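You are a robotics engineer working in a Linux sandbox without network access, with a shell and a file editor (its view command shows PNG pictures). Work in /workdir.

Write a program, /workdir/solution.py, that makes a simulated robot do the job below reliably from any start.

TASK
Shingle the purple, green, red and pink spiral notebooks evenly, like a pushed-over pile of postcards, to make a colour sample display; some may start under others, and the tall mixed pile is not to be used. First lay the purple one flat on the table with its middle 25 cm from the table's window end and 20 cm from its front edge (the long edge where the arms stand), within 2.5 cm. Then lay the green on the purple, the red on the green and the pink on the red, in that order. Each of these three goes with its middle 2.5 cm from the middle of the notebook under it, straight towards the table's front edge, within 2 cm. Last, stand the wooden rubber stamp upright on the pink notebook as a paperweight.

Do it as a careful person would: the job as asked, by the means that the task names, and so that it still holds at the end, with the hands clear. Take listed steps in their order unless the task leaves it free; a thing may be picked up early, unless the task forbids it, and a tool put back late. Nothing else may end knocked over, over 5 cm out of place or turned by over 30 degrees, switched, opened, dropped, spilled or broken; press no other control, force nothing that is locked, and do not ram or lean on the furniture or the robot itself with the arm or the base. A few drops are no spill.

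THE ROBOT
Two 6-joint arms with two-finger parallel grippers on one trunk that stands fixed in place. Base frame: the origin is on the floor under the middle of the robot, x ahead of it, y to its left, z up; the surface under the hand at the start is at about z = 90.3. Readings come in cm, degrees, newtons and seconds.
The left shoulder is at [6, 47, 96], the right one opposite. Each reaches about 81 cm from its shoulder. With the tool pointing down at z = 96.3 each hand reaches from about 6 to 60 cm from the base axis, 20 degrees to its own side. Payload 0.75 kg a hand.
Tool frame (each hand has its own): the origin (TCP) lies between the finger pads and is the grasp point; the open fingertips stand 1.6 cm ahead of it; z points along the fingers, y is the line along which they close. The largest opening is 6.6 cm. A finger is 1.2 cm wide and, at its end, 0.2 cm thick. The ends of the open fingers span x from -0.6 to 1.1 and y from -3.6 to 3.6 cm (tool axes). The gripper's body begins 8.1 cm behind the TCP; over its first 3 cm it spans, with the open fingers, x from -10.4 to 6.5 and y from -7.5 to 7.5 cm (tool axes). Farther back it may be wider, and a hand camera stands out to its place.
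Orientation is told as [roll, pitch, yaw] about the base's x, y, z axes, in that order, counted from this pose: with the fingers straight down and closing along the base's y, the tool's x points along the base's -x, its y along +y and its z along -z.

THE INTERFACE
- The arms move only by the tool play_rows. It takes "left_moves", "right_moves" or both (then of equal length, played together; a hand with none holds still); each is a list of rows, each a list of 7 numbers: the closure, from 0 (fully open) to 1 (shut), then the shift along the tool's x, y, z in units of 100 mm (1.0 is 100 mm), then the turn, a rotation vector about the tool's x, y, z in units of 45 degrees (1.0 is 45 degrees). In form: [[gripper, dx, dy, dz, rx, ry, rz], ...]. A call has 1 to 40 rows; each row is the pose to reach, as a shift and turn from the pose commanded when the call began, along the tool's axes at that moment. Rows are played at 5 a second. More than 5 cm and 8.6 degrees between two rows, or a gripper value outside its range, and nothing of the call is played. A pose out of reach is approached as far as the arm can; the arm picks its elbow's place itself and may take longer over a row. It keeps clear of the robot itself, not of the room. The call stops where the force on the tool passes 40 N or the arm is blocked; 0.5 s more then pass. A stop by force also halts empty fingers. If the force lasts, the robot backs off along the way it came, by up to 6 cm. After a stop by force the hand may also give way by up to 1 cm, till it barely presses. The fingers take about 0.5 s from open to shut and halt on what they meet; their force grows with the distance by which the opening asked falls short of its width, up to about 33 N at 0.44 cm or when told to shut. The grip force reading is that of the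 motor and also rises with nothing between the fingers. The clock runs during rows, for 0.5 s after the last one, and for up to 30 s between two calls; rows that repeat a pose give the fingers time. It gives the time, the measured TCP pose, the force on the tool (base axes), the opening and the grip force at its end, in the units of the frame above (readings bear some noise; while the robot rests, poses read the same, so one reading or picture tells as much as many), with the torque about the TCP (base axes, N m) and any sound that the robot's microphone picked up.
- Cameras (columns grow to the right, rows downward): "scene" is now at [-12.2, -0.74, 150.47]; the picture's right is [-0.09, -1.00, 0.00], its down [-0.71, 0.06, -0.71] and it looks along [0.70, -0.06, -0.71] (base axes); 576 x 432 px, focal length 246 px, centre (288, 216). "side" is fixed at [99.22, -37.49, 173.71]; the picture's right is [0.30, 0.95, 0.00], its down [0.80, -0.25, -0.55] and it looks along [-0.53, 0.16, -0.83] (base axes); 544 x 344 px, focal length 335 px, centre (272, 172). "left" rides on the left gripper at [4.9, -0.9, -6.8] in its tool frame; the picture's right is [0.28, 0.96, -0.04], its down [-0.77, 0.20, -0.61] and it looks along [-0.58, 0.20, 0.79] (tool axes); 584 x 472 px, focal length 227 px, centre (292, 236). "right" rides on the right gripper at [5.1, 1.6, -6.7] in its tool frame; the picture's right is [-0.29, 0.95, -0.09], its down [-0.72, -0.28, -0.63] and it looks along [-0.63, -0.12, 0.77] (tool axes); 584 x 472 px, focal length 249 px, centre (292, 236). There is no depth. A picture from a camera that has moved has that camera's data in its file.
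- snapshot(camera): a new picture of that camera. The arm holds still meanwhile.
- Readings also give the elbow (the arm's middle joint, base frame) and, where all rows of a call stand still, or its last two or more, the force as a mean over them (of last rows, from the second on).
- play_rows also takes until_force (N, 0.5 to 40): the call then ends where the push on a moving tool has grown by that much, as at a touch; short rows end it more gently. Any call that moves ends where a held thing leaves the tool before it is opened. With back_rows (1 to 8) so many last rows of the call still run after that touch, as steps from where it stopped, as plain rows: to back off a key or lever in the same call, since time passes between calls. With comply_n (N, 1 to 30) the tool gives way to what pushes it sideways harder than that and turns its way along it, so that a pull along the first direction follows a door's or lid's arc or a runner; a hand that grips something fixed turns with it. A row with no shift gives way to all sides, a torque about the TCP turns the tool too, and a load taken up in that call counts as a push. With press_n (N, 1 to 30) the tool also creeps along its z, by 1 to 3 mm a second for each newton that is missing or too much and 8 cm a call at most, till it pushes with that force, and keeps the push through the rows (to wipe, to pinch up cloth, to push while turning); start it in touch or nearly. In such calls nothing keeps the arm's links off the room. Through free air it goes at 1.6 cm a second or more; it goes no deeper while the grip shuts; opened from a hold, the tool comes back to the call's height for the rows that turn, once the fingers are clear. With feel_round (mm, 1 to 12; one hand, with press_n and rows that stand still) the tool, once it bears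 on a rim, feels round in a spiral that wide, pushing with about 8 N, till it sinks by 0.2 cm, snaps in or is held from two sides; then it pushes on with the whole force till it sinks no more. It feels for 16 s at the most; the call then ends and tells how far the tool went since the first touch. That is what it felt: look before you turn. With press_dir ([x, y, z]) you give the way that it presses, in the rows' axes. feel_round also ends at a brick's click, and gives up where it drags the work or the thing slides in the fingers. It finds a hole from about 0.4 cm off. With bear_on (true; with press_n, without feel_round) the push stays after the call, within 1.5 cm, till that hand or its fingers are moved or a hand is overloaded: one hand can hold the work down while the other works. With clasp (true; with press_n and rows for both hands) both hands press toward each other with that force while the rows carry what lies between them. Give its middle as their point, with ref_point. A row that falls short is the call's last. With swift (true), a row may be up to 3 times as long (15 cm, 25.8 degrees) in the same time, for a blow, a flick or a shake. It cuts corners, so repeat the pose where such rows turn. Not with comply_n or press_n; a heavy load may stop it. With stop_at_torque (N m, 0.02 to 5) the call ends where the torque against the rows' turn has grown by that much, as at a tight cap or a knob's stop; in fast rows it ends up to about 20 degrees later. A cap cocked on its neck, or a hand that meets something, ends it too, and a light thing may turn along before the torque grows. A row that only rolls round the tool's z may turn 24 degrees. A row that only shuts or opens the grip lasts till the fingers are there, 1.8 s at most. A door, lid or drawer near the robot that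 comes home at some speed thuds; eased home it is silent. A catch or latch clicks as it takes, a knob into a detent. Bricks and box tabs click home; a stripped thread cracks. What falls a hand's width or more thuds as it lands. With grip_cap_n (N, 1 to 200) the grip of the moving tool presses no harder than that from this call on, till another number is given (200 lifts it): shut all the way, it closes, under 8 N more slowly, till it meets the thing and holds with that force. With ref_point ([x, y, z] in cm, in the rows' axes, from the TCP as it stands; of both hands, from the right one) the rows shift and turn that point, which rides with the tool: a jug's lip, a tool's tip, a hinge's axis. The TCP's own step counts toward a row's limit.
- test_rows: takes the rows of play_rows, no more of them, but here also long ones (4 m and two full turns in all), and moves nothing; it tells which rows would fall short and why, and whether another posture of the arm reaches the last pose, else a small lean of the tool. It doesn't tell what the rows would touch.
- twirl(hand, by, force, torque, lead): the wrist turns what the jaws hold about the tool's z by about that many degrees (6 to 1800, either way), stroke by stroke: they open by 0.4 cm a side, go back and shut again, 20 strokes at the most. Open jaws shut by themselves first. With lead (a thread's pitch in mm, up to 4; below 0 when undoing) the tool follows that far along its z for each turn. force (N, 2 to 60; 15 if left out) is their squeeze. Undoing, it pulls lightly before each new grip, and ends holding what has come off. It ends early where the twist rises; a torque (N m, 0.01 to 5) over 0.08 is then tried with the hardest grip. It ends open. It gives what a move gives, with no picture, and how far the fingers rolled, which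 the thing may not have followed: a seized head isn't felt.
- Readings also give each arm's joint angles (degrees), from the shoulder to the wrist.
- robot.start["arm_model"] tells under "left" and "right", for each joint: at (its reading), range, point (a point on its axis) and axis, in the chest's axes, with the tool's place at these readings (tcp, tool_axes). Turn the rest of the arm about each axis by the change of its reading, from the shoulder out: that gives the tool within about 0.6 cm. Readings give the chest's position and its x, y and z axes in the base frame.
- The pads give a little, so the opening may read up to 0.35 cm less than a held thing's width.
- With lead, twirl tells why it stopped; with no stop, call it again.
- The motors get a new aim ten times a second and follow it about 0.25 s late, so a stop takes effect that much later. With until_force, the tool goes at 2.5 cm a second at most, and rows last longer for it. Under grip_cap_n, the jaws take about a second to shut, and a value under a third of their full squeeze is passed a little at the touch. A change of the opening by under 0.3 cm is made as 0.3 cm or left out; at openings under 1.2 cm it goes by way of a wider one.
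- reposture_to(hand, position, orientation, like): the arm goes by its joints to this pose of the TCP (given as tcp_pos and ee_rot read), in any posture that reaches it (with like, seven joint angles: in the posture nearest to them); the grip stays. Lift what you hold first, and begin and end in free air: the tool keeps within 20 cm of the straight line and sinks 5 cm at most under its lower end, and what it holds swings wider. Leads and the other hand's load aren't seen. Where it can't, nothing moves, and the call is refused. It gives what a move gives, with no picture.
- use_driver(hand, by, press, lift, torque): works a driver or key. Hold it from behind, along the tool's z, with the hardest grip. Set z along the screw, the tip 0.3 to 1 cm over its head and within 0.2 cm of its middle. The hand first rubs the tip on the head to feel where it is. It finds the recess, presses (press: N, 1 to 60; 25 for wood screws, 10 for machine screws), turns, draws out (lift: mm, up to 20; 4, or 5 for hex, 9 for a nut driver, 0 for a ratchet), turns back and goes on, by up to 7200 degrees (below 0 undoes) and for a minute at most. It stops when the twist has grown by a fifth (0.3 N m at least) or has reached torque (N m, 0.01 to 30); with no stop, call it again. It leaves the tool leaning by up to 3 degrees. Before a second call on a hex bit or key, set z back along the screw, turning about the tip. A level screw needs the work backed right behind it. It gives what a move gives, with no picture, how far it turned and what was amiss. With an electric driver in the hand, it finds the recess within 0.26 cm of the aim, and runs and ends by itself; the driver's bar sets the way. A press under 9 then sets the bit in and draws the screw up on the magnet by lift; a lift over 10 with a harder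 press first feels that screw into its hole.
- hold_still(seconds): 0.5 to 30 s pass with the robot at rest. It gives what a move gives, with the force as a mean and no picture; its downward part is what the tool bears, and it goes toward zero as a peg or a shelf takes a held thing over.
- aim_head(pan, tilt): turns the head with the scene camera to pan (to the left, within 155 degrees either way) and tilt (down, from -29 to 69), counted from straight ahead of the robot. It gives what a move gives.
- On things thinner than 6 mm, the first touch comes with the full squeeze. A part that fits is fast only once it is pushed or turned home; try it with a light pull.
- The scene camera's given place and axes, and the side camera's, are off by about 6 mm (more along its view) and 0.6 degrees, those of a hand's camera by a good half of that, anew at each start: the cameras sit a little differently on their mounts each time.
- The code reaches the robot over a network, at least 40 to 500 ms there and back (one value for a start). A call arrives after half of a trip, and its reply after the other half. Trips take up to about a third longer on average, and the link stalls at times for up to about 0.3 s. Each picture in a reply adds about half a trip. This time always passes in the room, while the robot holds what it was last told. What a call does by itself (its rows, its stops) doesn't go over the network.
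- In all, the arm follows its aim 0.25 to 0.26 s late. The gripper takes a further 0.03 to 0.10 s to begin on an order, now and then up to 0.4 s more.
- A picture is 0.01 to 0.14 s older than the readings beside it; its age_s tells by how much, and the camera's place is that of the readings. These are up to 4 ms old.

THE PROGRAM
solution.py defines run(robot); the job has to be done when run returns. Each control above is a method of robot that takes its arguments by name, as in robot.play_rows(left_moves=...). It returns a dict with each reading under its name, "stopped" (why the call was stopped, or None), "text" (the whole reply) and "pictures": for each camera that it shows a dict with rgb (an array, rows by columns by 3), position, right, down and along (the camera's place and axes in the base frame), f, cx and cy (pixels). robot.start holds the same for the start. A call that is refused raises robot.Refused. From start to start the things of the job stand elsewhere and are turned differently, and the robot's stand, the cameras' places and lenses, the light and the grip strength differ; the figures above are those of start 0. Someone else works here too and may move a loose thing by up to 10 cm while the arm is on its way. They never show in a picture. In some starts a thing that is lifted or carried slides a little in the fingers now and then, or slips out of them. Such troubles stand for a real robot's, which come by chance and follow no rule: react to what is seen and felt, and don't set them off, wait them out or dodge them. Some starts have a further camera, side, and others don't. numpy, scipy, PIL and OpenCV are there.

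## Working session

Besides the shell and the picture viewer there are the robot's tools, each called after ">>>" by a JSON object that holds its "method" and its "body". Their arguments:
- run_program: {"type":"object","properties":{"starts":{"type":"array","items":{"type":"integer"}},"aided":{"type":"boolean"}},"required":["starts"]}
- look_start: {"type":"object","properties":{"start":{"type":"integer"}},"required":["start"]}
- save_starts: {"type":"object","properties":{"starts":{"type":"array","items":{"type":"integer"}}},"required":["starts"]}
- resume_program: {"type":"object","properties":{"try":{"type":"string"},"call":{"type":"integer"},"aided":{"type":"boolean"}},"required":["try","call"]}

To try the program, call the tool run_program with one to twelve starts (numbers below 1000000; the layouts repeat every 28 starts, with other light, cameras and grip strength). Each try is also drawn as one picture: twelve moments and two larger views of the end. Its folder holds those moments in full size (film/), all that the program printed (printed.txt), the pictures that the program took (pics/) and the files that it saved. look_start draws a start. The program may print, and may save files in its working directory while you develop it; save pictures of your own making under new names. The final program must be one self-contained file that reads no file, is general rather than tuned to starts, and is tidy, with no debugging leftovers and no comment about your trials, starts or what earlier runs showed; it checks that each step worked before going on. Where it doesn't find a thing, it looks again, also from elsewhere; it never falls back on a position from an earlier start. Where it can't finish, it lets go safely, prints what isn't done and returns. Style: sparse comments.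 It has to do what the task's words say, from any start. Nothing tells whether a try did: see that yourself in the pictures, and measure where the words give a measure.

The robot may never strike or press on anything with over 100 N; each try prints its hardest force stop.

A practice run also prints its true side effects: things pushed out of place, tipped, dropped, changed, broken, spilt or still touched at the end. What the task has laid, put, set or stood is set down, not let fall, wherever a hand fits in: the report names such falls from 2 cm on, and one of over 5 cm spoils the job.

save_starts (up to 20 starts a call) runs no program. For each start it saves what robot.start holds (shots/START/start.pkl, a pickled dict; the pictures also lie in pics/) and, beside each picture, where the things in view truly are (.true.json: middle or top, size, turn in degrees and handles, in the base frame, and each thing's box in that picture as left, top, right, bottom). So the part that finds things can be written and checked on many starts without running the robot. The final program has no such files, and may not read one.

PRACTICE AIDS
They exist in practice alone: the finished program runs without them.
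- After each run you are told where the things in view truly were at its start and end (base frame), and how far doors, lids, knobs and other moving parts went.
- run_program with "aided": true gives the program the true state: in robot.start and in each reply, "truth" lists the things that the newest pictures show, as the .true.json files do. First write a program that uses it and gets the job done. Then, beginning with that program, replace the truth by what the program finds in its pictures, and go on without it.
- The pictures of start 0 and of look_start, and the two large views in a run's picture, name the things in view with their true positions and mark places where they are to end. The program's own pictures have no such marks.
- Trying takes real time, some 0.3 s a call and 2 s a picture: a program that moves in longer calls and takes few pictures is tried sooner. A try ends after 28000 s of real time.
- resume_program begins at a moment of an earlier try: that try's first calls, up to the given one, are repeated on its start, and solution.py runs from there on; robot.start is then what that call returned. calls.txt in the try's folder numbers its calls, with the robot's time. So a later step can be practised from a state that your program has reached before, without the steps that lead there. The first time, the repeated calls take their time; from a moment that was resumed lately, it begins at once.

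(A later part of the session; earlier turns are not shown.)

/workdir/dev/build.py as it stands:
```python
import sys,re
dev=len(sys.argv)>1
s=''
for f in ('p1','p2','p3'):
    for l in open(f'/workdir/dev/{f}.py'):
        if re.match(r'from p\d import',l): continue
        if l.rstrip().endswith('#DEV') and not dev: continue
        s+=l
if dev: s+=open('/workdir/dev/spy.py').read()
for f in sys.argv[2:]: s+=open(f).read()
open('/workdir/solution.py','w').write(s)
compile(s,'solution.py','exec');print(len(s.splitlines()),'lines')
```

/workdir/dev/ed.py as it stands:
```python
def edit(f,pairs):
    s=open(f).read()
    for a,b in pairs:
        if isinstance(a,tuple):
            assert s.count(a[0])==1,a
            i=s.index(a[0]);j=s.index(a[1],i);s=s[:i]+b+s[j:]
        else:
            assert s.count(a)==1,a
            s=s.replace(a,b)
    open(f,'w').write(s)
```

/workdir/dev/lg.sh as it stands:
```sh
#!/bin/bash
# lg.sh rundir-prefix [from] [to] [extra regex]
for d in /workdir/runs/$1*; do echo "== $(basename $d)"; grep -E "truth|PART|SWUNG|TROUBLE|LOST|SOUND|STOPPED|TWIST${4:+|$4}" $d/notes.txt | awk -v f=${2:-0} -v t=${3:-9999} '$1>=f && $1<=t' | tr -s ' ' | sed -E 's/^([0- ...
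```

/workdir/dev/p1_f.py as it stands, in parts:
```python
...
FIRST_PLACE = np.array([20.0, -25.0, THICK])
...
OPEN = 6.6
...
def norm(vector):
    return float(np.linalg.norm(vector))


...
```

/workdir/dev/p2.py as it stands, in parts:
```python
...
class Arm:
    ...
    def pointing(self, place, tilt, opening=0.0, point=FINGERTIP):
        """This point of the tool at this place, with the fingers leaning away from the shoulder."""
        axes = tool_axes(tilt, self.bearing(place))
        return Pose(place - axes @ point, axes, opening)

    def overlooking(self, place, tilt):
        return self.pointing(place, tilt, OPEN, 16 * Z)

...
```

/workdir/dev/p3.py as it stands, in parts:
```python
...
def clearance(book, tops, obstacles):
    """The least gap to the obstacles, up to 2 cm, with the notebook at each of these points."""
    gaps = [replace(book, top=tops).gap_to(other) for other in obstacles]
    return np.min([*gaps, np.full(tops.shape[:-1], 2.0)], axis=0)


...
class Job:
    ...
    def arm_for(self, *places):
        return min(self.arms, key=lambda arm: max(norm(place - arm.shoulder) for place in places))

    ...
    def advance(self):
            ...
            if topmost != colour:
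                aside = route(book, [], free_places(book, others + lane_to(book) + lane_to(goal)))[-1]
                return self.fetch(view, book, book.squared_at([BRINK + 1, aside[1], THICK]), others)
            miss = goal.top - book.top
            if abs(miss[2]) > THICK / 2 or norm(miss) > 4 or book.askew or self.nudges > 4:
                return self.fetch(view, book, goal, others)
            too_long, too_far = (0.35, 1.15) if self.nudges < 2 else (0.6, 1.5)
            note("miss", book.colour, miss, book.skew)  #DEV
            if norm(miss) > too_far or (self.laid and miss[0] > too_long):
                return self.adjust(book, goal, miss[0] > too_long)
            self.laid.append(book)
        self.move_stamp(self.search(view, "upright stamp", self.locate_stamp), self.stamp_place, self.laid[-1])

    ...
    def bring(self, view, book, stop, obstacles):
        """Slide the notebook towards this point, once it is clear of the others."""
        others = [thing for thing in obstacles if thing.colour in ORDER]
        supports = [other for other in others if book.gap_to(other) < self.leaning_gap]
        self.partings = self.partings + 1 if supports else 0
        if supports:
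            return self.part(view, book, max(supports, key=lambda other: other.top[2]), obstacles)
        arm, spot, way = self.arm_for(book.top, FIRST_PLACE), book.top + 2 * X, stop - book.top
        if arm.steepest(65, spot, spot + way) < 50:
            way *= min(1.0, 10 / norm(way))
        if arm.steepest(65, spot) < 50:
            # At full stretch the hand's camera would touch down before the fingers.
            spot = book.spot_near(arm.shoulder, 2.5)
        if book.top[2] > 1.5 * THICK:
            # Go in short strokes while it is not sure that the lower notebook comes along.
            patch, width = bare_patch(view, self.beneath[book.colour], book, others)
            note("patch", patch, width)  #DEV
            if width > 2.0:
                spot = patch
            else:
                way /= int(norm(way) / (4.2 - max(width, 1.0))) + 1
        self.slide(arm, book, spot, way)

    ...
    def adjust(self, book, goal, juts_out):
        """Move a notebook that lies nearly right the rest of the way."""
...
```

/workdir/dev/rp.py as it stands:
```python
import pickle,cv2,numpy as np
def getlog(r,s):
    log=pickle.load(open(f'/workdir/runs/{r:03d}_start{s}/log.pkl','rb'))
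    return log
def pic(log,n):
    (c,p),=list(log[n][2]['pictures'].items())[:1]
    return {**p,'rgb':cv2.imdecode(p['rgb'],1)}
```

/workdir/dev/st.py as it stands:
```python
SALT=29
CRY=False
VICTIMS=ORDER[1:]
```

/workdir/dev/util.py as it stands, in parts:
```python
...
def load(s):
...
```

```bash
cd /workdir/dev; ./lg.sh 045 1 9999 "slide|shut"; printf 'SALT=29\nCRY=False\nVICTIMS=ORDER[1:]\n' > st.py; python3 build.py dev st.py e6.py
```

```text
== 045_start526
2 s[19.5 -25. 0.3] y-0 s[17.1 -25.1 1.1] y-1 s[3.1 -11.6 1.1] y-2 s[5.7 -11.1 0.3] y-1 r[40. -45.7 3.9] y-63|16 PARTT [-0.4 -10.4 -0.]|61 s[0.3 -19.9 0.7] y-33 t6|61 PARTF [2.8 -1.9 0.]|61 slide red [2. -21.7 1.6] [2.8 -1.9 0.]|72 s[2.4 -21.5 0.7] y-33 t3|72 slide pink [7.9 -11.4 0.8] [9.6 -2.7 0.]|83 s[3.8 -22.2 0.3] y-42 s[14.7 -13.4 0.3] y-4|83 PARTT [0.6 0.7 0.]|104 PARTF [0.6 0.7 0.]|104 slide red [2. -21.0 1.6] [0.6 0.7 0.]|114 s[4. -21.7 0.3] y-43|114 slide pink [16.9 -13.8 0.8] [9.3 -3.4 0.]|125 s[23.5 -16.8 0.3] y-5|125 PARTT [0.2 2.9 -0.]|152 PARTF [0.2 2.9 -0.]|152 slide pink [26.9 -16.1 1.6] [0.2 2.9 -0.]|161 s[23.9 -14.4 0.3] y-4|161 slide red [6.3 -21.9 0.8] [-1.7 0.4 0.]|175 s[2.6 -21.6 0.3] y-43|183 shut right tip [-2.0 -20.6 3.] o 0.7|185 SWUNGr  0.7|191 s[2.5 -21.6 0.3] y-0|201 shut right tip [-1.4 -21.8 2.6] o 0.7|205 s[3.4 -25.2 5.5] y-1 t9|209 s[10.9 -24.8 6.3] y-0 t25|218 s[14.4 -25. 1.9] y-2|218 slide pink [26.1 -14.8 0.8] [-21.5 0.0 0.]|232 s[2.4 -14.5 0.3] y-4|247 shut left tip [-1.7 -14.9 3.1] o 0.7|250 s[4. -24.3 7.7] y-0 t15|254 s[8. -24.4 8.5] y3 t27|264 s[11.4 -24.5 2.7] y7|290 s[12.4 -24.4 2.7] y8|302 stamp shut right tip [41.6 -44.7 3.8] o 2.1|306 r[14.7 -25.1 10.] y-32 t4|313 r[14.8 -25.2 7.1] y-32
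1456 lines
```

>>> {"method": "run_program", "body": {"starts": [521,527,530,533], "aided": true}}

```text
start 521: the program ran to its end; ended at 911 s after 645 calls; force stops 0; side effects: none; picture: runs/046_start521/film.png
truly, at the start (base frame, cm): spiral notebook middle [40.7, -19.0, 90.3], turned -87.0 degrees; packing table window end top [56.1, -5.1, 89.2], turned -87.0 degrees; spiral notebook middle [42.2, -18.9, 89.5], turned -87.0 degrees; spiral notebook middle [39.5, 8.0, 90.3], turned -87.0 degrees; spiral notebook middle [40.9, 8.4, 89.5], turned -87.0 degrees; rubber stamp middle [57.6, -21.9, 93.0], turned 65.0 degrees; notebook cover middle [39.4, 8.1, 90.7], turned to -0.0 degrees (shut 0.0, open 185.0); notebook cover middle [40.9, 8.2, 89.9], turned to -0.0 degrees (shut 0.0, open 185.0); notebook cover middle [40.7, -18.8, 90.7], turned to -0.0 degrees (shut 0.0, open 185.0); notebook cover middle [42.2, -18.8, 89.9], turned to -0.0 degrees (shut 0.0, open 185.0); tape end middle [41.5, -52.2, 99.7], its own corners [[37.1, -51.2, 98.0], [37.2, -53.6, 98.0], [45.9, -53.3, 101.7], [45.8, -50.9, 101.7]], 100% lying open; tape reel middle [46.9, -52.0, 96.5], turned to 0.1 degrees (shut 0.0, open 360.0); tape dispenser middle [44.9, -52.1, 93.7], turned -88.0 degrees; ink pad middle [69.0, 6.3, 90.0], turned -117.0 degrees
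truly, at the end (base frame, cm): spiral notebook middle [47.1, -5.8, 89.5], turned -87.0 degrees; packing table window end top [56.1, -5.1, 89.2], turned -87.0 degrees; spiral notebook middle [60.5, -8.6, 89.5], turned -70.0 degrees; spiral notebook middle [30.7, -17.5, 90.3], turned -110.0 degrees; spiral notebook middle [33.9, -17.6, 89.5], turned -110.0 degrees; rubber stamp middle [57.6, -21.9, 93.0], turned 65.0 degrees; tape end middle [41.5, -52.2, 99.7], its own corners [[37.1, -51.2, 98.0], [37.2, -53.6, 98.0], [45.9, -53.3, 101.7], [45.8, -50.9, 101.7]], 100% lying open; tape reel middle [46.9, -52.0, 96.5], turned to 0.1 degrees (shut 0.0, open 360.0); tape dispenser middle [44.9, -52.1, 93.7], turned -88.0 degrees; notebook cover middle [30.7, -17.3, 90.7], turned to -0.0 degrees (shut 0.0, open 185.0); notebook cover middle [33.9, -17.8, 89.9], turned to -0.0 degrees (shut 0.0, open 185.0); nipper handle middle [65.4, -40.2, 89.7], turned to -0.0 degrees (shut 0.0, open 16.0); wrapping film sheet middle [44.8, -76.0, 89.2], its own corners [[31.9, -59.3, 89.2], [32.0, -92.7, 89.2], [57.6, -92.7, 89.2], [57.5, -59.3, 89.2]], 100% lying open; wrapping film sheet middle [44.9, -76.1, 89.2], its own corners [[31.9, -59.5, 89.2], [32.2, -92.9, 89.2], [57.8, -92.7, 89.2], [57.5, -59.3, 89.2]], 100% lying open; wrapping film sheet middle [45.0, -76.3, 89.2], its own corners [[31.9, -59.8, 89.2], [32.4, -93.2, 89.2], [58.0, -92.8, 89.2], [57.5, -59.4, 89.2]], 100% lying open
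truly, parts that move: notebook cover turns from 0 (shut) to 185 (open) degrees: -0 at the start, -0 to -0 on the way, -0 at the end; notebook cover turns from 0 (shut) to 185 (open) degrees: -0 at the start, -0 to -0 on the way, -0 at the end; notebook cover turns from 0 (shut) to 185 (open) degrees: -0 at the start, -0 to -0 on the way, -0 at the end; notebook cover turns from 0 (shut) to 185 (open) degrees: -0 at the start, -0 to -0 on the way, -0 at the end; tape reel turns from 0 (shut) to 360 (open) degrees: 0.1 at the start, 0.1 to 0.1 on the way, 0.1 at the end; nipper handle turns from 0 (shut) to 16 (open) degrees: -0 at the start, -0 to -0 on the way, -0 at the end; notebook cover turns from 0 (shut) to 185 (open) degrees: -0 at the start, -0 to -0 on the way, -0 at the end; notebook cover turns from 0 (shut) to 185 (open) degrees: -0 at the start, -0 to -0 on the way, -0 at the end
Setback: the right arm stopped: out of reach
Setback: the right arm stopped: out of reach
Setback: the right arm stopped: out of reach
Setback: the right arm stopped: out of reach
Setback: the right arm stopped: out of reach
Setback: the right arm stopped: out of reach
Setback: the right arm stopped: out of reach
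Setback: the right arm stopped: out of reach
Not done: laying the green notebook, laying the red notebook, laying the pink notebook, standing the stamp on top.

start 527: the program ran to its end; ended at 1162 s after 691 calls; force stops 1, the hardest at 45 N; side effects: none; picture: runs/046_start527/film.png
truly, at the start (base frame, cm): spiral notebook middle [41.9, -29.0, 91.2], turned -90.0 degrees; packing table window end top [57.8, -15.7, 90.1], turned -90.0 degrees; spiral notebook middle [43.4, -29.0, 90.4], turned -90.0 degrees; spiral notebook middle [41.7, -2.0, 91.2], turned -90.0 degrees; spiral notebook middle [43.2, -1.6, 90.4], turned -90.0 degrees; rubber stamp middle [67.1, -24.8, 94.0], turned 138.0 degrees; notebook cover middle [41.9, -28.8, 91.6], turned to -0.0 degrees (shut 0.0, open 185.0); notebook cover middle [43.4, -28.8, 90.8], turned to -0.0 degrees (shut 0.0, open 185.0); notebook cover middle [41.7, -1.8, 91.6], turned to -0.0 degrees (shut 0.0, open 185.0); notebook cover middle [43.2, -1.8, 90.8], turned to -0.0 degrees (shut 0.0, open 185.0); tape reel middle [46.8, -62.2, 97.4], turned to 0.1 degrees (shut 0.0, open 360.0); tape dispenser middle [44.8, -62.2, 94.7], turned -90.0 degrees; wire nippers middle [62.0, -55.3, 90.6], turned -79.0 degrees; nipper handle middle [61.4, -59.4, 90.6], turned to -0.0 degrees (shut 0.0, open 16.0); spiral notebook middle [67.9, -64.8, 94.4], turned -83.0 degrees; notebook cover middle [67.9, -65.0, 94.8], turned to -0.0 degrees (shut 0.0, open 185.0)
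truly, at the end (base frame, cm): spiral notebook middle [50.9, -16.4, 90.4], turned -86.0 degrees; packing table window end top [57.8, -15.7, 90.1], turned -90.0 degrees; spiral notebook middle [47.5, -45.9, 90.4], turned -34.0 degrees; spiral notebook middle [32.0, -49.5, 90.4], turned -89.0 degrees; spiral notebook middle [36.0, -2.3, 90.4], turned -90.0 degrees; rubber stamp middle [68.1, -25.3, 94.0], turned 147.0 degrees; notebook cover middle [32.0, -49.4, 90.8], turned to -0.0 degrees (shut 0.0, open 185.0); notebook cover middle [47.4, -45.8, 90.8], turned to -0.0 degrees (shut 0.0, open 185.0); tape reel middle [46.8, -62.2, 97.4], turned to 0.1 degrees (shut 0.0, open 360.0); tape dispenser middle [44.8, -62.2, 94.7], turned -90.0 degrees; wire nippers middle [62.0, -55.3, 90.6], turned -79.0 degrees; notebook cover middle [50.9, -16.2, 90.8], turned to -0.0 degrees (shut 0.0, open 185.0); nipper handle middle [61.4, -59.4, 90.6], turned to -0.0 degrees (shut 0.0, open 16.0)
truly, parts that move: notebook cover turns from 0 (shut) to 185 (open) degrees: -0 at the start, -0 to -0 on the way, -0 at the end; notebook cover turns from 0 (shut) to 185 (open) degrees: -0 at the start, -0 to -0 on the way, -0 at the end; notebook cover turns from 0 (shut) to 185 (open) degrees: -0 at the start, -0 to -0 on the way, -0 at the end; notebook cover turns from 0 (shut) to 185 (open) degrees: -0 at the start, -0 to -0 on the way, -0 at the end; tape reel turns from 0 (shut) to 360 (open) degrees: 0.1 at the start, 0.1 to 0.1 on the way, 0.1 at the end; nipper handle turns from 0 (shut) to 16 (open) degrees: -0 at the start, -0 to -0 on the way, -0 at the end; notebook cover turns from 0 (shut) to 185 (open) degrees: -0 at the start, -0 to -0 on the way, -0 at the end;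 notebook cover turns from 0 (shut) to 185 (open) degrees: -0 at the start, -0 to -0 on the way, -0 at the end
Setback: the right arm stopped: stopped in row 1 (right hand): the force on the tool passed its limit at 45 N (the readings are from after the stop); the commanded pose is now the measured one
Setback: the green notebook is not where it was
Setback: the green notebook is not where it was
Setback: the green notebook is not where it was
Setback: the green notebook is not where it was
Setback: the green notebook is not where it was
Setback: the green notebook is not where it was
Setback: the green notebook is not where it was
Not done: laying the green notebook, laying the red notebook, laying the pink notebook, standing the stamp on top.

start 530: the program ran to its end; ended at 653 s after 476 calls; force stops 0; side effects: none; picture: runs/046_start530/film.png
truly, at the start (base frame, cm): spiral notebook middle [36.4, -22.7, 91.1], turned -88.0 degrees; packing table window end top [52.0, -9.0, 90.0], turned -88.0 degrees; spiral notebook middle [37.9, -22.7, 90.3], turned -88.0 degrees; spiral notebook middle [35.5, 4.2, 91.1], turned -88.0 degrees; spiral notebook middle [37.0, 4.6, 90.3], turned -88.0 degrees; rubber stamp middle [52.4, -22.5, 93.9], turned 175.0 degrees; notebook cover middle [35.5, 4.4, 91.5], turned to -0.0 degrees (shut 0.0, open 185.0); notebook cover middle [37.0, 4.5, 90.7], turned to -0.0 degrees (shut 0.0, open 185.0); notebook cover middle [36.4, -22.6, 91.5], turned to -0.0 degrees (shut 0.0, open 185.0); notebook cover middle [37.9, -22.5, 90.7], turned to -0.0 degrees (shut 0.0, open 185.0); tape end middle [36.9, -56.0, 100.5], its own corners [[32.5, -54.9, 98.8], [32.5, -57.3, 98.8], [41.2, -57.1, 102.5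], [41.1, -54.7, 102.5]], 100% lying open; tape reel middle [42.3, -55.8, 97.3], turned to 0.1 degrees (shut 0.0, open 360.0); tape dispenser middle [40.3, -55.9, 94.6], turned -88.0 degrees; marker pen middle [66.3, -15.9, 90.9], turned -37.0 degrees; nipper handle middle [56.1, -46.5, 90.5], turned to -0.0 degrees (shut 0.0, open 16.0)
truly, at the end (base frame, cm): spiral notebook middle [44.4, -9.3, 90.3], turned -86.0 degrees; packing table window end top [52.0, -9.0, 90.0], turned -88.0 degrees; spiral notebook middle [43.7, -9.2, 91.1], turned -85.0 degrees; spiral notebook middle [39.4, -9.1, 91.9], turned -83.0 degrees; spiral notebook middle [37.0, -9.1, 92.7], turned -85.0 degrees; rubber stamp middle [38.5, -9.3, 97.1], turned -162.0 degrees; tape end middle [36.9, -56.0, 100.5], its own corners [[32.5, -54.9, 98.8], [32.5, -57.3, 98.8], [41.2, -57.1, 102.5], [41.1, -54.7, 102.5]], 100% lying open; tape reel middle [42.3, -55.8, 97.3], turned to 0.1 degrees (shut 0.0, open 360.0); tape dispenser middle [40.3, -55.9, 94.6], turned -88.0 degrees; nipper handle middle [56.1, -46.5, 90.5], turned to -0.0 degrees (shut 0.0, open 16.0); notebook cover middle [37.0, -9.2, 93.1], turned to -0.0 degrees (shut 0.0, open 185.0); wire nippers middle [59.9, -44.8, 90.5], turned -138.0 degrees; notebook cover middle [39.4, -8.9, 92.3], turned to -0.0 degrees (shut 0.0, open 185.0); notebook cover middle [43.7, -9.0, 91.5], turned to -0.0 degrees (shut 0.0, open 185.0); notebook cover middle [44.4, -9.1, 90.7], turned to -0.0 degrees (shut 0.0, open 185.0); notebook cover middle [63.4, -58.0, 94.7], turned to -0.0 degrees (shut 0.0, open 185.0)
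truly, parts that move: notebook cover turns from 0 (shut) to 185 (open) degrees: -0 at the start, -0 to -0 on the way, -0 at the end; notebook cover turns from 0 (shut) to 185 (open) degrees: -0 at the start, -0 to -0 on the way, -0 at the end; notebook cover turns from 0 (shut) to 185 (open) degrees: -0 at the start, -0 to -0 on the way, -0 at the end; notebook cover turns from 0 (shut) to 185 (open) degrees: -0 at the start, -0 to -0 on the way, -0 at the end; tape reel turns from 0 (shut) to 360 (open) degrees: 0.1 at the start, 0.1 to 0.1 on the way, 0.1 at the end; nipper handle turns from 0 (shut) to 16 (open) degrees: -0 at the start, -0 to -0 on the way, -0 at the end; notebook cover turns from 0 (shut) to 185 (open) degrees: -0 at the start, -0 to -0 on the way, -0 at the end; notebook cover turns from 0 (shut) to 185 (open) degrees: -0 at the start, -0 to -0 on the way, -0 at the end
Setback: the right arm stopped: stopped in row 6 (right hand): the held thing left the tool; the commanded pose is now the measured one
Done.

start 533: the program ran to its end; ended at 1001 s after 736 calls; force stops 0; side effects: none; picture: runs/046_start533/film.png
truly, at the start (base frame, cm): spiral notebook middle [38.4, -21.7, 91.6], turned -88.0 degrees; packing table window end top [54.0, -8.1, 90.5], turned -88.0 degrees; spiral notebook middle [39.9, -21.7, 90.8], turned -88.0 degrees; spiral notebook middle [37.6, 5.3, 91.6], turned -88.0 degrees; spiral notebook middle [39.1, 5.7, 90.8], turned -88.0 degrees; rubber stamp middle [58.8, -10.6, 94.4], turned -28.0 degrees; notebook cover middle [37.6, 5.4, 92.0], turned to -0.0 degrees (shut 0.0, open 185.0); notebook cover middle [39.1, 5.5, 91.2], turned to -0.0 degrees (shut 0.0, open 185.0);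 notebook cover middle [38.4, -21.5, 92.0], turned to -0.0 degrees (shut 0.0, open 185.0); notebook cover middle [39.9, -21.5, 91.2], turned to -0.0 degrees (shut 0.0, open 185.0); tape end middle [38.6, -55.0, 101.0], its own corners [[34.2, -53.9, 99.3], [34.3, -56.3, 99.3], [43.0, -56.1, 103.0], [42.9, -53.7, 103.0]], 100% lying open; tape reel middle [44.0, -54.9, 97.8], turned to 0.1 degrees (shut 0.0, open 360.0); tape dispenser middle [42.0, -54.9, 95.1], turned -89.0 degrees; nipper handle middle [61.8, -42.8, 91.0], turned to -0.0 degrees (shut 0.0, open 16.0); wire nippers middle [64.9, -40.0, 91.0], turned -119.0 degrees
truly, at the end (base frame, cm): spiral notebook middle [44.9, -7.6, 90.8], turned -92.0 degrees; packing table window end top [54.0, -8.1, 90.5], turned -88.0 degrees; spiral notebook middle [44.6, -8.3, 91.6], turned -96.0 degrees; spiral notebook middle [41.2, -9.0, 92.4], turned -102.0 degrees; spiral notebook middle [39.0, -8.9, 93.2], turned -85.0 degrees; rubber stamp middle [40.8, -9.2, 97.5], turned -15.0 degrees; tape end middle [38.6, -55.0, 101.0], its own corners [[34.2, -53.9, 99.3], [34.3, -56.3, 99.3], [43.0, -56.1, 103.0], [42.9, -53.7, 103.0]], 100% lying open; tape reel middle [44.0, -54.9, 97.8], turned to 0.1 degrees (shut 0.0, open 360.0); tape dispenser middle [42.0, -54.9, 95.1], turned -89.0 degrees; nipper handle middle [61.8, -42.8, 91.0], turned to -0.0 degrees (shut 0.0, open 16.0); notebook cover middle [39.0, -9.1, 93.6], turned to -0.0 degrees (shut 0.0, open 185.0); notebook cover middle [41.3, -8.9, 92.8], turned to -0.0 degrees (shut 0.0, open 185.0); wire nippers middle [64.9, -40.0, 91.0], turned -119.0 degrees; notebook cover middle [65.1, -57.1, 95.2], turned to -0.0 degrees (shut 0.0, open 185.0); spiral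 notebook middle [65.1, -57.0, 94.8], turned -82.0 degrees; notebook cover middle [65.0, -57.6, 94.4], turned to -0.0 degrees (shut 0.0, open 185.0)
truly, parts that move: notebook cover turns from 0 (shut) to 185 (open) degrees: -0 at the start, -0 to -0 on the way, -0 at the end; notebook cover turns from 0 (shut) to 185 (open) degrees: -0 at the start, -0 to -0 on the way, -0 at the end; notebook cover turns from 0 (shut) to 185 (open) degrees: -0 at the start, -0 to -0 on the way, -0 at the end; notebook cover turns from 0 (shut) to 185 (open) degrees: -0 at the start, -0 to -0 on the way, -0 at the end; tape reel turns from 0 (shut) to 360 (open) degrees: 0.1 at the start, 0.1 to 0.1 on the way, 0.1 at the end; nipper handle turns from 0 (shut) to 16 (open) degrees: -0 at the start, -0 to -0 on the way, -0 at the end; notebook cover turns from 0 (shut) to 185 (open) degrees: -0 at the start, -0 to -0 on the way, -0 at the end; notebook cover turns from 0 (shut) to 185 (open) degrees: -0 at the start, -0 to -0 on the way, -0 at the end
Done.
```

```bash
cd /workdir/dev; ./lg.sh 046_start521 60 520 "slide" | cut -c1-3800; echo; ./lg.sh 046_start527 60 640 "slide" | cut -c1-4200
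```

```text
== 046_start521
70 s[20.3 -25.4 0.3] y1|70 slide green [6.3 -39.2 0.8] [-1.7 0.0 0.]|80 s[2.2 -39.7 0.3] y-1|96 TWIST vandal green [23. -25.0 1.6] 31.0|98 s[24.2 -25.3 1.1] y26|98 PARTT [2.0 -4.0 -0.]|127 s[26.1 -29.4 1.] y25 t7|127 PARTF [9.5 4.3 0.]|127 slide green [29.9 -29.3 1.6] [9.5 4.3 0.]|128 TROUBLE the right arm stopped: out of reach|131 PARTT [9.5 4.3 0.]|167 SOUND ['heard: thud']|172 s[26.8 -22.2 0.3] y-1 s[35.5 -27. 0.9] y12 t8|172 PARTF [-6. 0.0 -0.]|172 slide purple [22.3 -20.6 1.6] [-6. 0.0 -0.]|181 s[20.7 -22.7 0.3] y-1 s[29.7 -26.9 0.9] y22 t8|181 slide purple [20.8 -22.6 0.8] [-0.8 -2.3 0.]|187 s[20.9 -22.5 0.3] y-1|191 s[19.3 -25.2 0.3] y1 s[28.5 -28.6 0.9] y36 t8|191 PARTT [6.4 3.8 0.]|227 s[32.4 -28.6 0.3] y17|227 slide red [14.2 -11.2 1.6] [-2.0 -1.4 0.]|240 s[10.1 -12.1 1.1] y0 s[13.2 -11. 0.3] y0|240 PARTT [2.8 0.9 0.]|267 PARTF [2.8 0.9 0.]|267 slide green [35.3 -28.6 1.6] [2.8 0.9 0.]|276 slide red [18.3 -10.4 0.8] [-6.1 -4.8 0.]|286 s[3.8 -17.1 1.1] y-2 s[7. -16.2 0.3] y-2|286 slide red [12.1 -18.0 0.8] [-1.4 1.6 0.]|296 s[2.7 -16.3 1.1] y-1 s[5.8 -15.2 0.3] y-1|296 PARTT [2.8 0.9 0.]|323 PARTF [2.8 0.9 0.]|323 slide green [35.2 -28.6 1.6] [2.8 0.9 0.]|332 slide red [10.7 -14.4 0.8] [-0.2 -18.4 0.]|342 s[1.6 -33. 1.1] y-16 s[4.9 -32.9 0.3] y-16|342 slide red [10.1 -33.2 0.8] [0.7 -3.1 0.]|352 s[1.9 -35.7 1.1] y-21 s[5.2 -35.8 0.3] y-20|352 slide red [9.8 -38.1 0.8] [0.4 -0.8 0.]|363 s[2.1 -36.3 1.1] y-23 s[5.3 -36.5 0.3] y-23|363 PARTT [2.8 0.9 0.]|388 PARTF [2.8 0.9 0.]|388 slide green [35.2 -28.6 1.6] [2.8 0.9 0.]|401 slide green [34.2 -28.5 0.8] [2.4 9.6 0.]|402 TROUBLE the right arm stopped: out of reach|405 PARTT [2.8 0.9 0.]|431 PARTF [2.8 0.9 0.]|431 slide green [35.2 -28.6 1.6] [2.8 0.9 0.]|440 slide green [34.2 -28.4 0.8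] [2.4 9.6 0.]|441 TROUBLE the right arm stopped: out of reach|444 PARTT [2.8 0.9 0.]|472 s[19. -25.3 0.3] y0|472 PARTF [2.8 0.9 0.]|472 slide green [35.2 -28.7 1.6] [2.8 0.9 0.]|481 slide green [34.2 -28.5 0.8] [2.5 9.6 0.]|482 TROUBLE the right arm stopped: out of reach|485 PARTT [2.8 0.9 0.]|512 PARTF [2.8 0.9 0.]|512 slide green [35.1 -28.7 1.6] [2.8 0.9 0.]

== 046_start527
70 s[20.7 -25.7 0.3] y3|70 slide green [9.2 -38.5 0.8] [-4.6 -0.0 0.]|80 s[2.4 -39.3 0.3] y-0|92 SOUND ['heard: thud']|94 TWIST vandal green [19.1 -21.2 1.6] -34.8|96 s[19.8 -22.5 1.1] y-35 s[10. -9.4 1.1] y-3|96 PARTT [-8.8 -12.7 -0.]|137 SOUND ['heard: thud']|149 s[12.8 -33.6 0.3] y-25|149 PARTF [-1.1 -2.2 -0.]|149 slide green [8.0 -32.6 1.6] [-1.1 -2.2 -0.]|158 s[11.6 -36.4 0.3] y-24|158 slide green [13.4 -36.0 0.8] [-8.8 4.0 0.]|169 s[2.6 -32.5 0.3] y-24|179 SWUNGr  0.6|185 s[2.8 -32.5 0.3] y1|197 s[3.5 -25.9 4.9] y1 t9|202 s[14.4 -25.8 5.5] y1 t25|210 s[18. -26. 1.1] y4|210 slide red [18.0 -11.3 0.8] [-7.2 -0.0 0.]|217 s[13.7 -10.6 0.3] y1|221 s[2.8 -10. 1.1] y-4 s[6.3 -11.4 0.3] y-0|237 TWIST vandal red [8. -26.2 2.4] -39.4|239 s[8.6 -27.1 1.4] y-34 t9|250 STOPPED stopped in row 1 (right hand): the force on the tool passed its limit at 45 N (the readings are from after the stop); |250 TROUBLE the right arm stopped: stopped in row 1 (right hand): the force on the tool passed its limit at 45 N (the readings are|255 s[23.7 -26.4 0.3] y6 s[21.4 -26.8 1.1] y8 s[12.5 -29.5 1.4] y-32 t9|281 s[18.4 -27. 1.2] y9 t6 s[9.6 -30. 1.1] y-31 t6|281 PARTT [-3.0 -5.1 -0.]|312 s[9.2 -31.1 1.] y-38 t9|312 PARTF [-1. 6.4 0.]|312 slide green [21.2 -24.7 1.6] [-1. 6.4 0.]|316 s[9.5 -30.9 1.4] y-37 t9|320 s[22.8 -20.7 0.3] y11 s[17.7 -21.6 1.2] y15 t6 s[9.2 -27.8 1.] y-12 t6|320 PARTT [5.8 1.4 0.]|352 s[28.8 -19.6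 0.3] y12 s[23.8 -21.1 1.2] y17 t6 s[15.5 -26.4 1.1] y-16 t6|352 PARTF [-1.7 6.2 0.]|352 slide green [26.4 -18.4 1.6] [-1.7 6.2 0.]|357 s[15.6 -26.3 1.4] y-16 t9|361 s[22.4 -16. 1.2] y30 t7 s[15.5 -23.5 1.] y6 t7|361 PARTT [-1.8 3.5 -0.]|392 s[19.7 -13.9 0.7] y52 t6 s[14.8 -22.8 1.3] y14 t9|392 PARTF [5.2 6.6 0.]|392 slide green [16.5 -13.9 1.6] [5.2 6.6 0.]|401 s[25. -7.8 0.3] y45 s[18.3 -18.5 0.8] y21 t4|401 SEARCH LOST purple notebook|402 SEARCH LOST purple notebook|404 r[37.2 -34.2 3.9] y48|405 SEARCH LOST purple notebook|408 PARTT [-3.3 -1.1 -0.]|437 s[15.8 -19. 0.3] y17|437 slide green [26.4 -7.8 0.8] [2.1 -1.6 0.]|446 s[25. -8.3 0.3] y45|450 s[25.7 -8.7 0.3] y45|450 PARTT [0.4 -1.4 -0.]|477 PARTF [0.4 -1.4 -0.]|477 slide red [10.8 -18.2 1.6] [0.4 -1.4 -0.]|486 s[15.8 -20.3 0.3] y17|486 slide green [27.1 -8.6 0.8] [-12.0 -41.3 0.]|498 s[33.7 -28.5 0.3] y58 s[13.7 -49.8 0.3] y25 s[5.2 -31. 0.3] y-5 r[38.2 -34.7 3.9] y56|498 slide red [7.0 -30.7 0.8] [-2.4 -8.2 0.]|508 s[2.3 -39.3 0.3] y-0|508 slide purple [34.9 -28.2 0.8] [-4.8 2.2 0.]|522 s[28.8 -26.6 0.3] y59|522 slide purple [30.1 -26.4 0.8] [-1.5 0.4 0.]|533 s[26.9 -26.6 0.3] y58|533 slide purple [28.3 -26.4 0.8] [-23.7 0.0 0.]|543 s[2.9 -26.9 0.3] y58|554 SWUNGr  0.7|560 s[2.6 -26.9 0.3] y14|570 s[3.8 -25.8 5.] y-0 t10|583 s[21.1 -25.6 0.3] y4|583 slide red [4.2 -38.8 0.8] [0.3 -19.1 0.]|593 s[15.9 -53.9 0.3] y57 s[2. -58.6 0.3] y1|593 PARTT [2.0 -1.3 -0.]|618 PARTF [2.0 -1.3 -0.]|618 slide green [18.0 -50.5 1.6] [2.0 -1.3 -0.]|628 s[17.5 -55.1 0.3] y56|628 SEARCH LOST green notebook|629 SEARCH LOST green notebook|631 s[6.3 -11.4 0.3] y-0|632 slide green [26.4 -57.6 0.8] [-21.8 25.6 0.]|635 TROUBLE the green notebook is not where it was|638 SEARCH LOST green notebook|639 SEARCH LOST green notebook
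```

```bash
cd /workdir/dev; ./lg.sh 046_start530 60 470 "NUDGED" | cut -c1-2600; echo; ./lg.sh 046_start533 60 740 "NUDGED" | cut -c1-3600; awk '$1>=239 && $1<=250' ../runs/046_start527/notes.txt | tr -s ' ' | cut -c1-150; python3 - <<'E'
from rp import *
log=getlog(46,521)
for i in (128,402):
    n,k,o=log[i];print(i,[l for l in o['text'].splitlines() if 'reach' in l or 'right_joint' in l or 'right_tcp' in l or 'right_ee' in l])
E
```

```text
== 046_start530
65 s[19.9 -25.1 0.3] y2|75 s[2.3 -39.5 0.3] y-1|85 STOPPED stopped in row 6 (right hand): the held thing left the tool; the commanded pose is now the measured one|85 TROUBLE the right arm stopped: stopped in row 6 (right hand): the held thing left the tool; the commanded pose is now the measu|88 s[7.7 -37. 0.3] y3|98 s[2.2 -37.3 0.3] y2|108 s[3.1 -25. 5.2] y0 t9|113 s[13.7 -25.3 5.5] y-1 t25|121 s[17.6 -25.3 1.1] y0|131 s[9.8 -11.7 1.1] y0 s[11.3 -11.4 0.3] y0|141 s[7.5 -12.3 1.1] y0 s[9. -12.1 0.3] y0|151 s[5.3 -12.7 1.1] y0 s[6.8 -12.7 0.3] y0|161 s[2.5 -13.2 1.1] y0 s[4.1 -13.2 0.3] y0|178 TWIST vandal red [8.1 -23.2 2.4] -23.6|180 s[8.5 -23.5 1.5] y-21 t9|180 PARTT [-3.6 -9.2 -0.]|215 NUDGED right tip [11.1 -29.5 2.1] o 0.0|223 s[5.1 -27.2 0.3] y-56|223 PARTF [-1.6 -1.1 -0.]|232 s[3.6 -29. 0.3] y-55|243 s[2.3 -29.2 0.3] y-56|252 SWUNGr  0.7|258 s[2.3 -29.1 0.3] y-11|269 s[3.2 -25.4 5.4] y-1 t9|273 s[11.3 -25.3 6.2] y1 t25|281 s[15.1 -25.7 1.9] y2|291 s[2.5 -13.4 0.3] y0|307 TWIST vandal pink [18.5 -27.1 3.2] -23.5|309 s[20.4 -25. 0.3] y2 s[18. -25.2 1.1] y0 s[11.5 -24.7 1.9] y3 s[16.1 -26. 2.7] y-20|309 PARTT [-4.5 -11.6 0.]|349 NUDGED right tip [14.6 -33.3 2.9] o 0.0|357 s[17.9 -25.3 1.6] y0 t8 s[11.3 -24.8 1.5] y3 t8 s[12.9 -32.3 1.5] y-24 t17|357 PARTF [-2.0 -4.5 -0.]|366 s[12.7 -33.1 1.5] y-24 t18|385 NUDGED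 right tip [8.7 -25.1 0.6] o 0.0|393 s[19.7 -24.9 1.1] y3 s[14.3 -24.6 1.9] y3 s[12.1 -34.6 0.3] y-14|407 NUDGED right tip [8.9 -24.8 0.5] o 0.0|415 s[15.4 -24.7 1.9] y5 r[27.9 -38.5 3.9] y83|425 s[2.3 -36.8 0.3] y-14|436 s[3.1 -24.5 7.1] y0 t9|440 s[9.1 -24.4 6.9] y0 t26|448 s[12.9 -24.6 2.7] y3|468 r[14.4 -25.3 9.2] y-76 t2

== 046_start533
64 s[3.5 -25.3 5.] y0 t9|78 s[20.5 -25.6 0.3] y2|88 s[2.7 -39.2 0.3] y-1|103 s[2.4 -38.4 0.3] y39|118 TWIST vandal green [22.7 -26.5 1.6] 55.4|120 s[16.7 -25.8 0.3] y0 s[20.2 -27. 1.1] y56|120 PARTT [-7.7 -11.6 -0.]|155 SOUND ['heard: thud']|163 NUDGED right tip [17.0 -32.5 1.2] o 0.0|170 s[12.1 -37.1 0.3] y48|181 s[19.6 -25.2 0.3] y0|192 s[2.7 -38.7 0.3] y48|202 SWUNGr  0.7|208 s[2.6 -38.8 0.3] y4|218 s[3.7 -25.3 5.3] y0 t10|223 s[13.7 -25.4 5.1] y0 t26|231 s[18. -25.6 1.1] y2|242 s[9.7 -11.6 1.1] y0 s[11.2 -11.3 0.3] y0|252 s[7.4 -12.1 1.1] y0 s[9. -11.9 0.3] y-1|262 s[5.3 -12.5 1.1] y-1 s[6.8 -12.5 0.3] y-1|272 s[2.8 -13.1 1.1] y-1 s[4.3 -13.2 0.3] y-1|288 TWIST vandal red [20.5 -26.4 2.4] -36.0|290 s[18.5 -24.4 0.3] y0 s[16.8 -24.8 1.1] y2 s[20. -26.4 1.9] y-35|290 PARTT [-8.0 -11.4 -0.]|321 SOUND ['heard: thud']|333 NUDGED right tip [15.9 -33.5 2.0] o 0.0|340 s[13.4 -35.3 1.1] y-36 t7|353 NUDGED right tip [10.9 -24.9 0.6] o 0.0|360 s[17.3 -25.2 1.1] y-1 s[13.7 -35.3 1.1] y-37 t7|360 PARTF [-1.8 -2.3 -0.]|370 s[11.5 -37.4 0.3] y-36|381 s[2.4 -37.6 0.3] y-36|392 SWUNGr  0.7|399 s[2.4 -37.4 0.3] y0|412 s[3.3 -25.3 6.1] y-1 t10|416 s[11.3 -25.3 6.] y-1 t26|424 s[15.4 -25.4 1.9] y3|426 r[32.7 -27.6 3.9] y60|435 s[2.5 -13.4 0.3] y-2|451 s[2.5 -13.9 0.3] y-41|468 TWIST vandal pink [8. -22.9 3.2] -72.8|470 s[5.8 -23. 1.6] y89 t19|470 PARTT [-3.5 0.0 0.]|493 NUDGED left tip [8.3 -25.2 2.8] o 0.0|501 s[5. -23. 0.3] y-90|501 PARTF [-1. -0.0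 0.]|514 s[4. -22.5 0.3] y-90|525 s[1.2 -23. 0.3] y-90|535 SWUNGr  0.7|541 s[2.2 -22.3 0.9] y-44 t15|541 PARTT [9.7 10.7 -0.]|586 NUDGED left tip [11.2 -18.8 2.9] o 0.0|594 PARTF [9.2 10.5 -0.]|604 s[18.9 -24.2 0.3] y-4 s[18.7 -24.9 1.1] y-8 s[16.4 -25.6 1.9] y-12 s[11. -11.8 0.3] y-46|623 NUDGED left tip [22.1 -25.5 2.] o 0.0|631 s[13.6 -25.5 1.9] y-12|646 NUDGED left tip [8.8 -25.5 0.6] o 0.0|653 s[15.2 -25.5 1.9] y-14|666 s[3. -9.9 0.3] y-46|678 SWUNGl  0.7|685 s[3. -10.1 0.3] y-1|698 s[3.4 -24.8 6.2] y0 t11|702 s[9.1 -25.2 7.2] y0 t25|710 s[13. -25.5 2.7] y3|728 r[14.6 -26.1 10.2] y74 t2|736 r[14.8 -25.7 7.] y73
239 402s truth s[ 8.6 -27.1 1.4] y-34 t9
239 402s strip purple 2.04 2.35
239 402s locate green [ 17.22 -25.76 1.6 ] 182.36 [0. 1. 1. 0.5] err [-0.77 0.26 0.1 ] -1.21
239 402s locate red [ 9.26 -26.95 0.8 ] 326.05 [0.15 1. 0.95 1. 1. 1. 1. 1. ] err [ 0.67 0.1 -1. ] 0.48
239 402s miss green [0.65 0.36 0. ] 2.36
242 408s align right green [-1.12 0.31 0.01 -0.18 -1.21 -1.44] [0.1 1. 1. 0.7] drift 0.0
242 408s bias [-1.49 0.76 -0.32] [-0.65 -1.88 -0.59] [35.7 -0.8 0. 93.6 1.7 62.3 -1.6]
250 419s STOPPED stopped in row 1 (right hand): the force on the tool passed its limit at 45 N (the readings are from after the stop); the commanded p
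250 419s TROUBLE the right arm stopped: stopped in row 1 (right hand): the force on the tool passed its limit at 45 N (the readings are from after the
128 ['right_tcp_pos: [42.18, -20.82, 102.09]', 'right_ee_rot: [4.9, -59.2, 30.7]', 'right_joint angles: [35.6, -9.2, 0.0, 127.6, 14.6, 2.3, -12.1]', "right hand out of reach, approached as far as the arm can: row 8 (row 8: the arm can't take that pose from this posture; short by 2.5 cm and 5.0 degrees)"]
402 ['right_tcp_pos: [47.0, -18.82, 100.73]', 'right_ee_rot: [0.9, -58.6, 32.2]', 'right_joint angles: [35.1, 1.2, 0.0, 118.2, -38.0, 2.6, 39.4]', "right hand out of reach, approached as far as the arm can: row 10 (row 10: the arm can't take that pose from this posture; short by 2.1 cm and 4.0 degrees)"]
```

```bash
cd /workdir/dev; python3 - <<'E'
import glob,re,pickle,numpy as np
for d in sorted(glob.glob('/workdir/runs/0[2-4]*/log.pkl')):
    r=int(d.split('/')[3][:3])
    if r<25: continue
    log=pickle.load(open(d,'rb'));out=[]
    for i,(n,k,o) in enumerate(log):
        for a in('left','right'):
            if a+'_moves' in k and abs(o[a+'_joint angles'][5])<14: out.append((i,a[0],round(o[a+'_joint angles'][5]),round(90+o[a+'_ee_rot'][1])))
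    print(d.split('/')[3],len(log),len(out),out[:4])
E
```

```text
026_start505 244 0 []
026_start506 254 0 []
026_start511 240 0 []
026_start512 235 0 []
031_start519 41 0 []
033_start519 165 0 []
034_start523 1124 0 []
034_start524 441 9 [(204, 'r', 10, 35), (205, 'r', 7, 34), (206, 'r', 8, 34), (207, 'r', 5, 33)]
034_start525 506 0 []
035_start504 262 0 []
035_start523 920 0 []
035_start524 999 130 [(263, 'l', 13, 35), (265, 'l', 13, 38), (266, 'l', 13, 39), (269, 'l', 13, 38)]
036_start511 230 0 []
036_start519 227 0 []
036_start524 266 0 []
037_start505 645 0 []
037_start506 597 0 []
037_start508 587 2 [(582, 'r', 14, 38), (583, 'r', 14, 38)]
038_start509 337 0 []
038_start510 375 0 []
040_start526 228 0 []
042_start22 252 0 []
042_start50 262 0 []
042_start526 236 0 []
042_start531 241 0 []
042_start532 253 0 []
042_start78 275 0 []
043_start526 408 0 []
044_start526 305 0 []
045_start526 314 0 []
046_start521 646 16 [(128, 'r', 2, 31), (129, 'r', 9, 31), (402, 'r', 3, 31), (403, 'r', 6, 31)]
046_start527 692 0 []
046_start530 477 0 []
046_start533 737 0 []
```

```bash
cd /workdir/dev; python3 - <<'E'
from ed import edit
edit('p2.py',[("return self.pointing(place, tilt, OPEN, 16 * Z)","return self.pointing(place, max(tilt, 45), OPEN, 16 * Z)")])
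edit('p3.py',[
("arm, spot, way = self.arm_for(book.top, FIRST_PLACE),","arm, spot, way = self.arm_for(book.top, stop, FIRST_PLACE),"),
("""            if norm(miss) > too_far or (self.laid and miss[0] > too_long):
                return self.adjust(book, goal, miss[0] > too_long)
""","""            juts_out = bool(self.laid) and miss[0] > too_long
            if (juts_out or norm(miss) > too_far) and clearance(book, book.top, others) > 0:
                return self.adjust(book, goal, juts_out)
"""),
])
E
python3 build.py dev
```

```text
1402 lines
```

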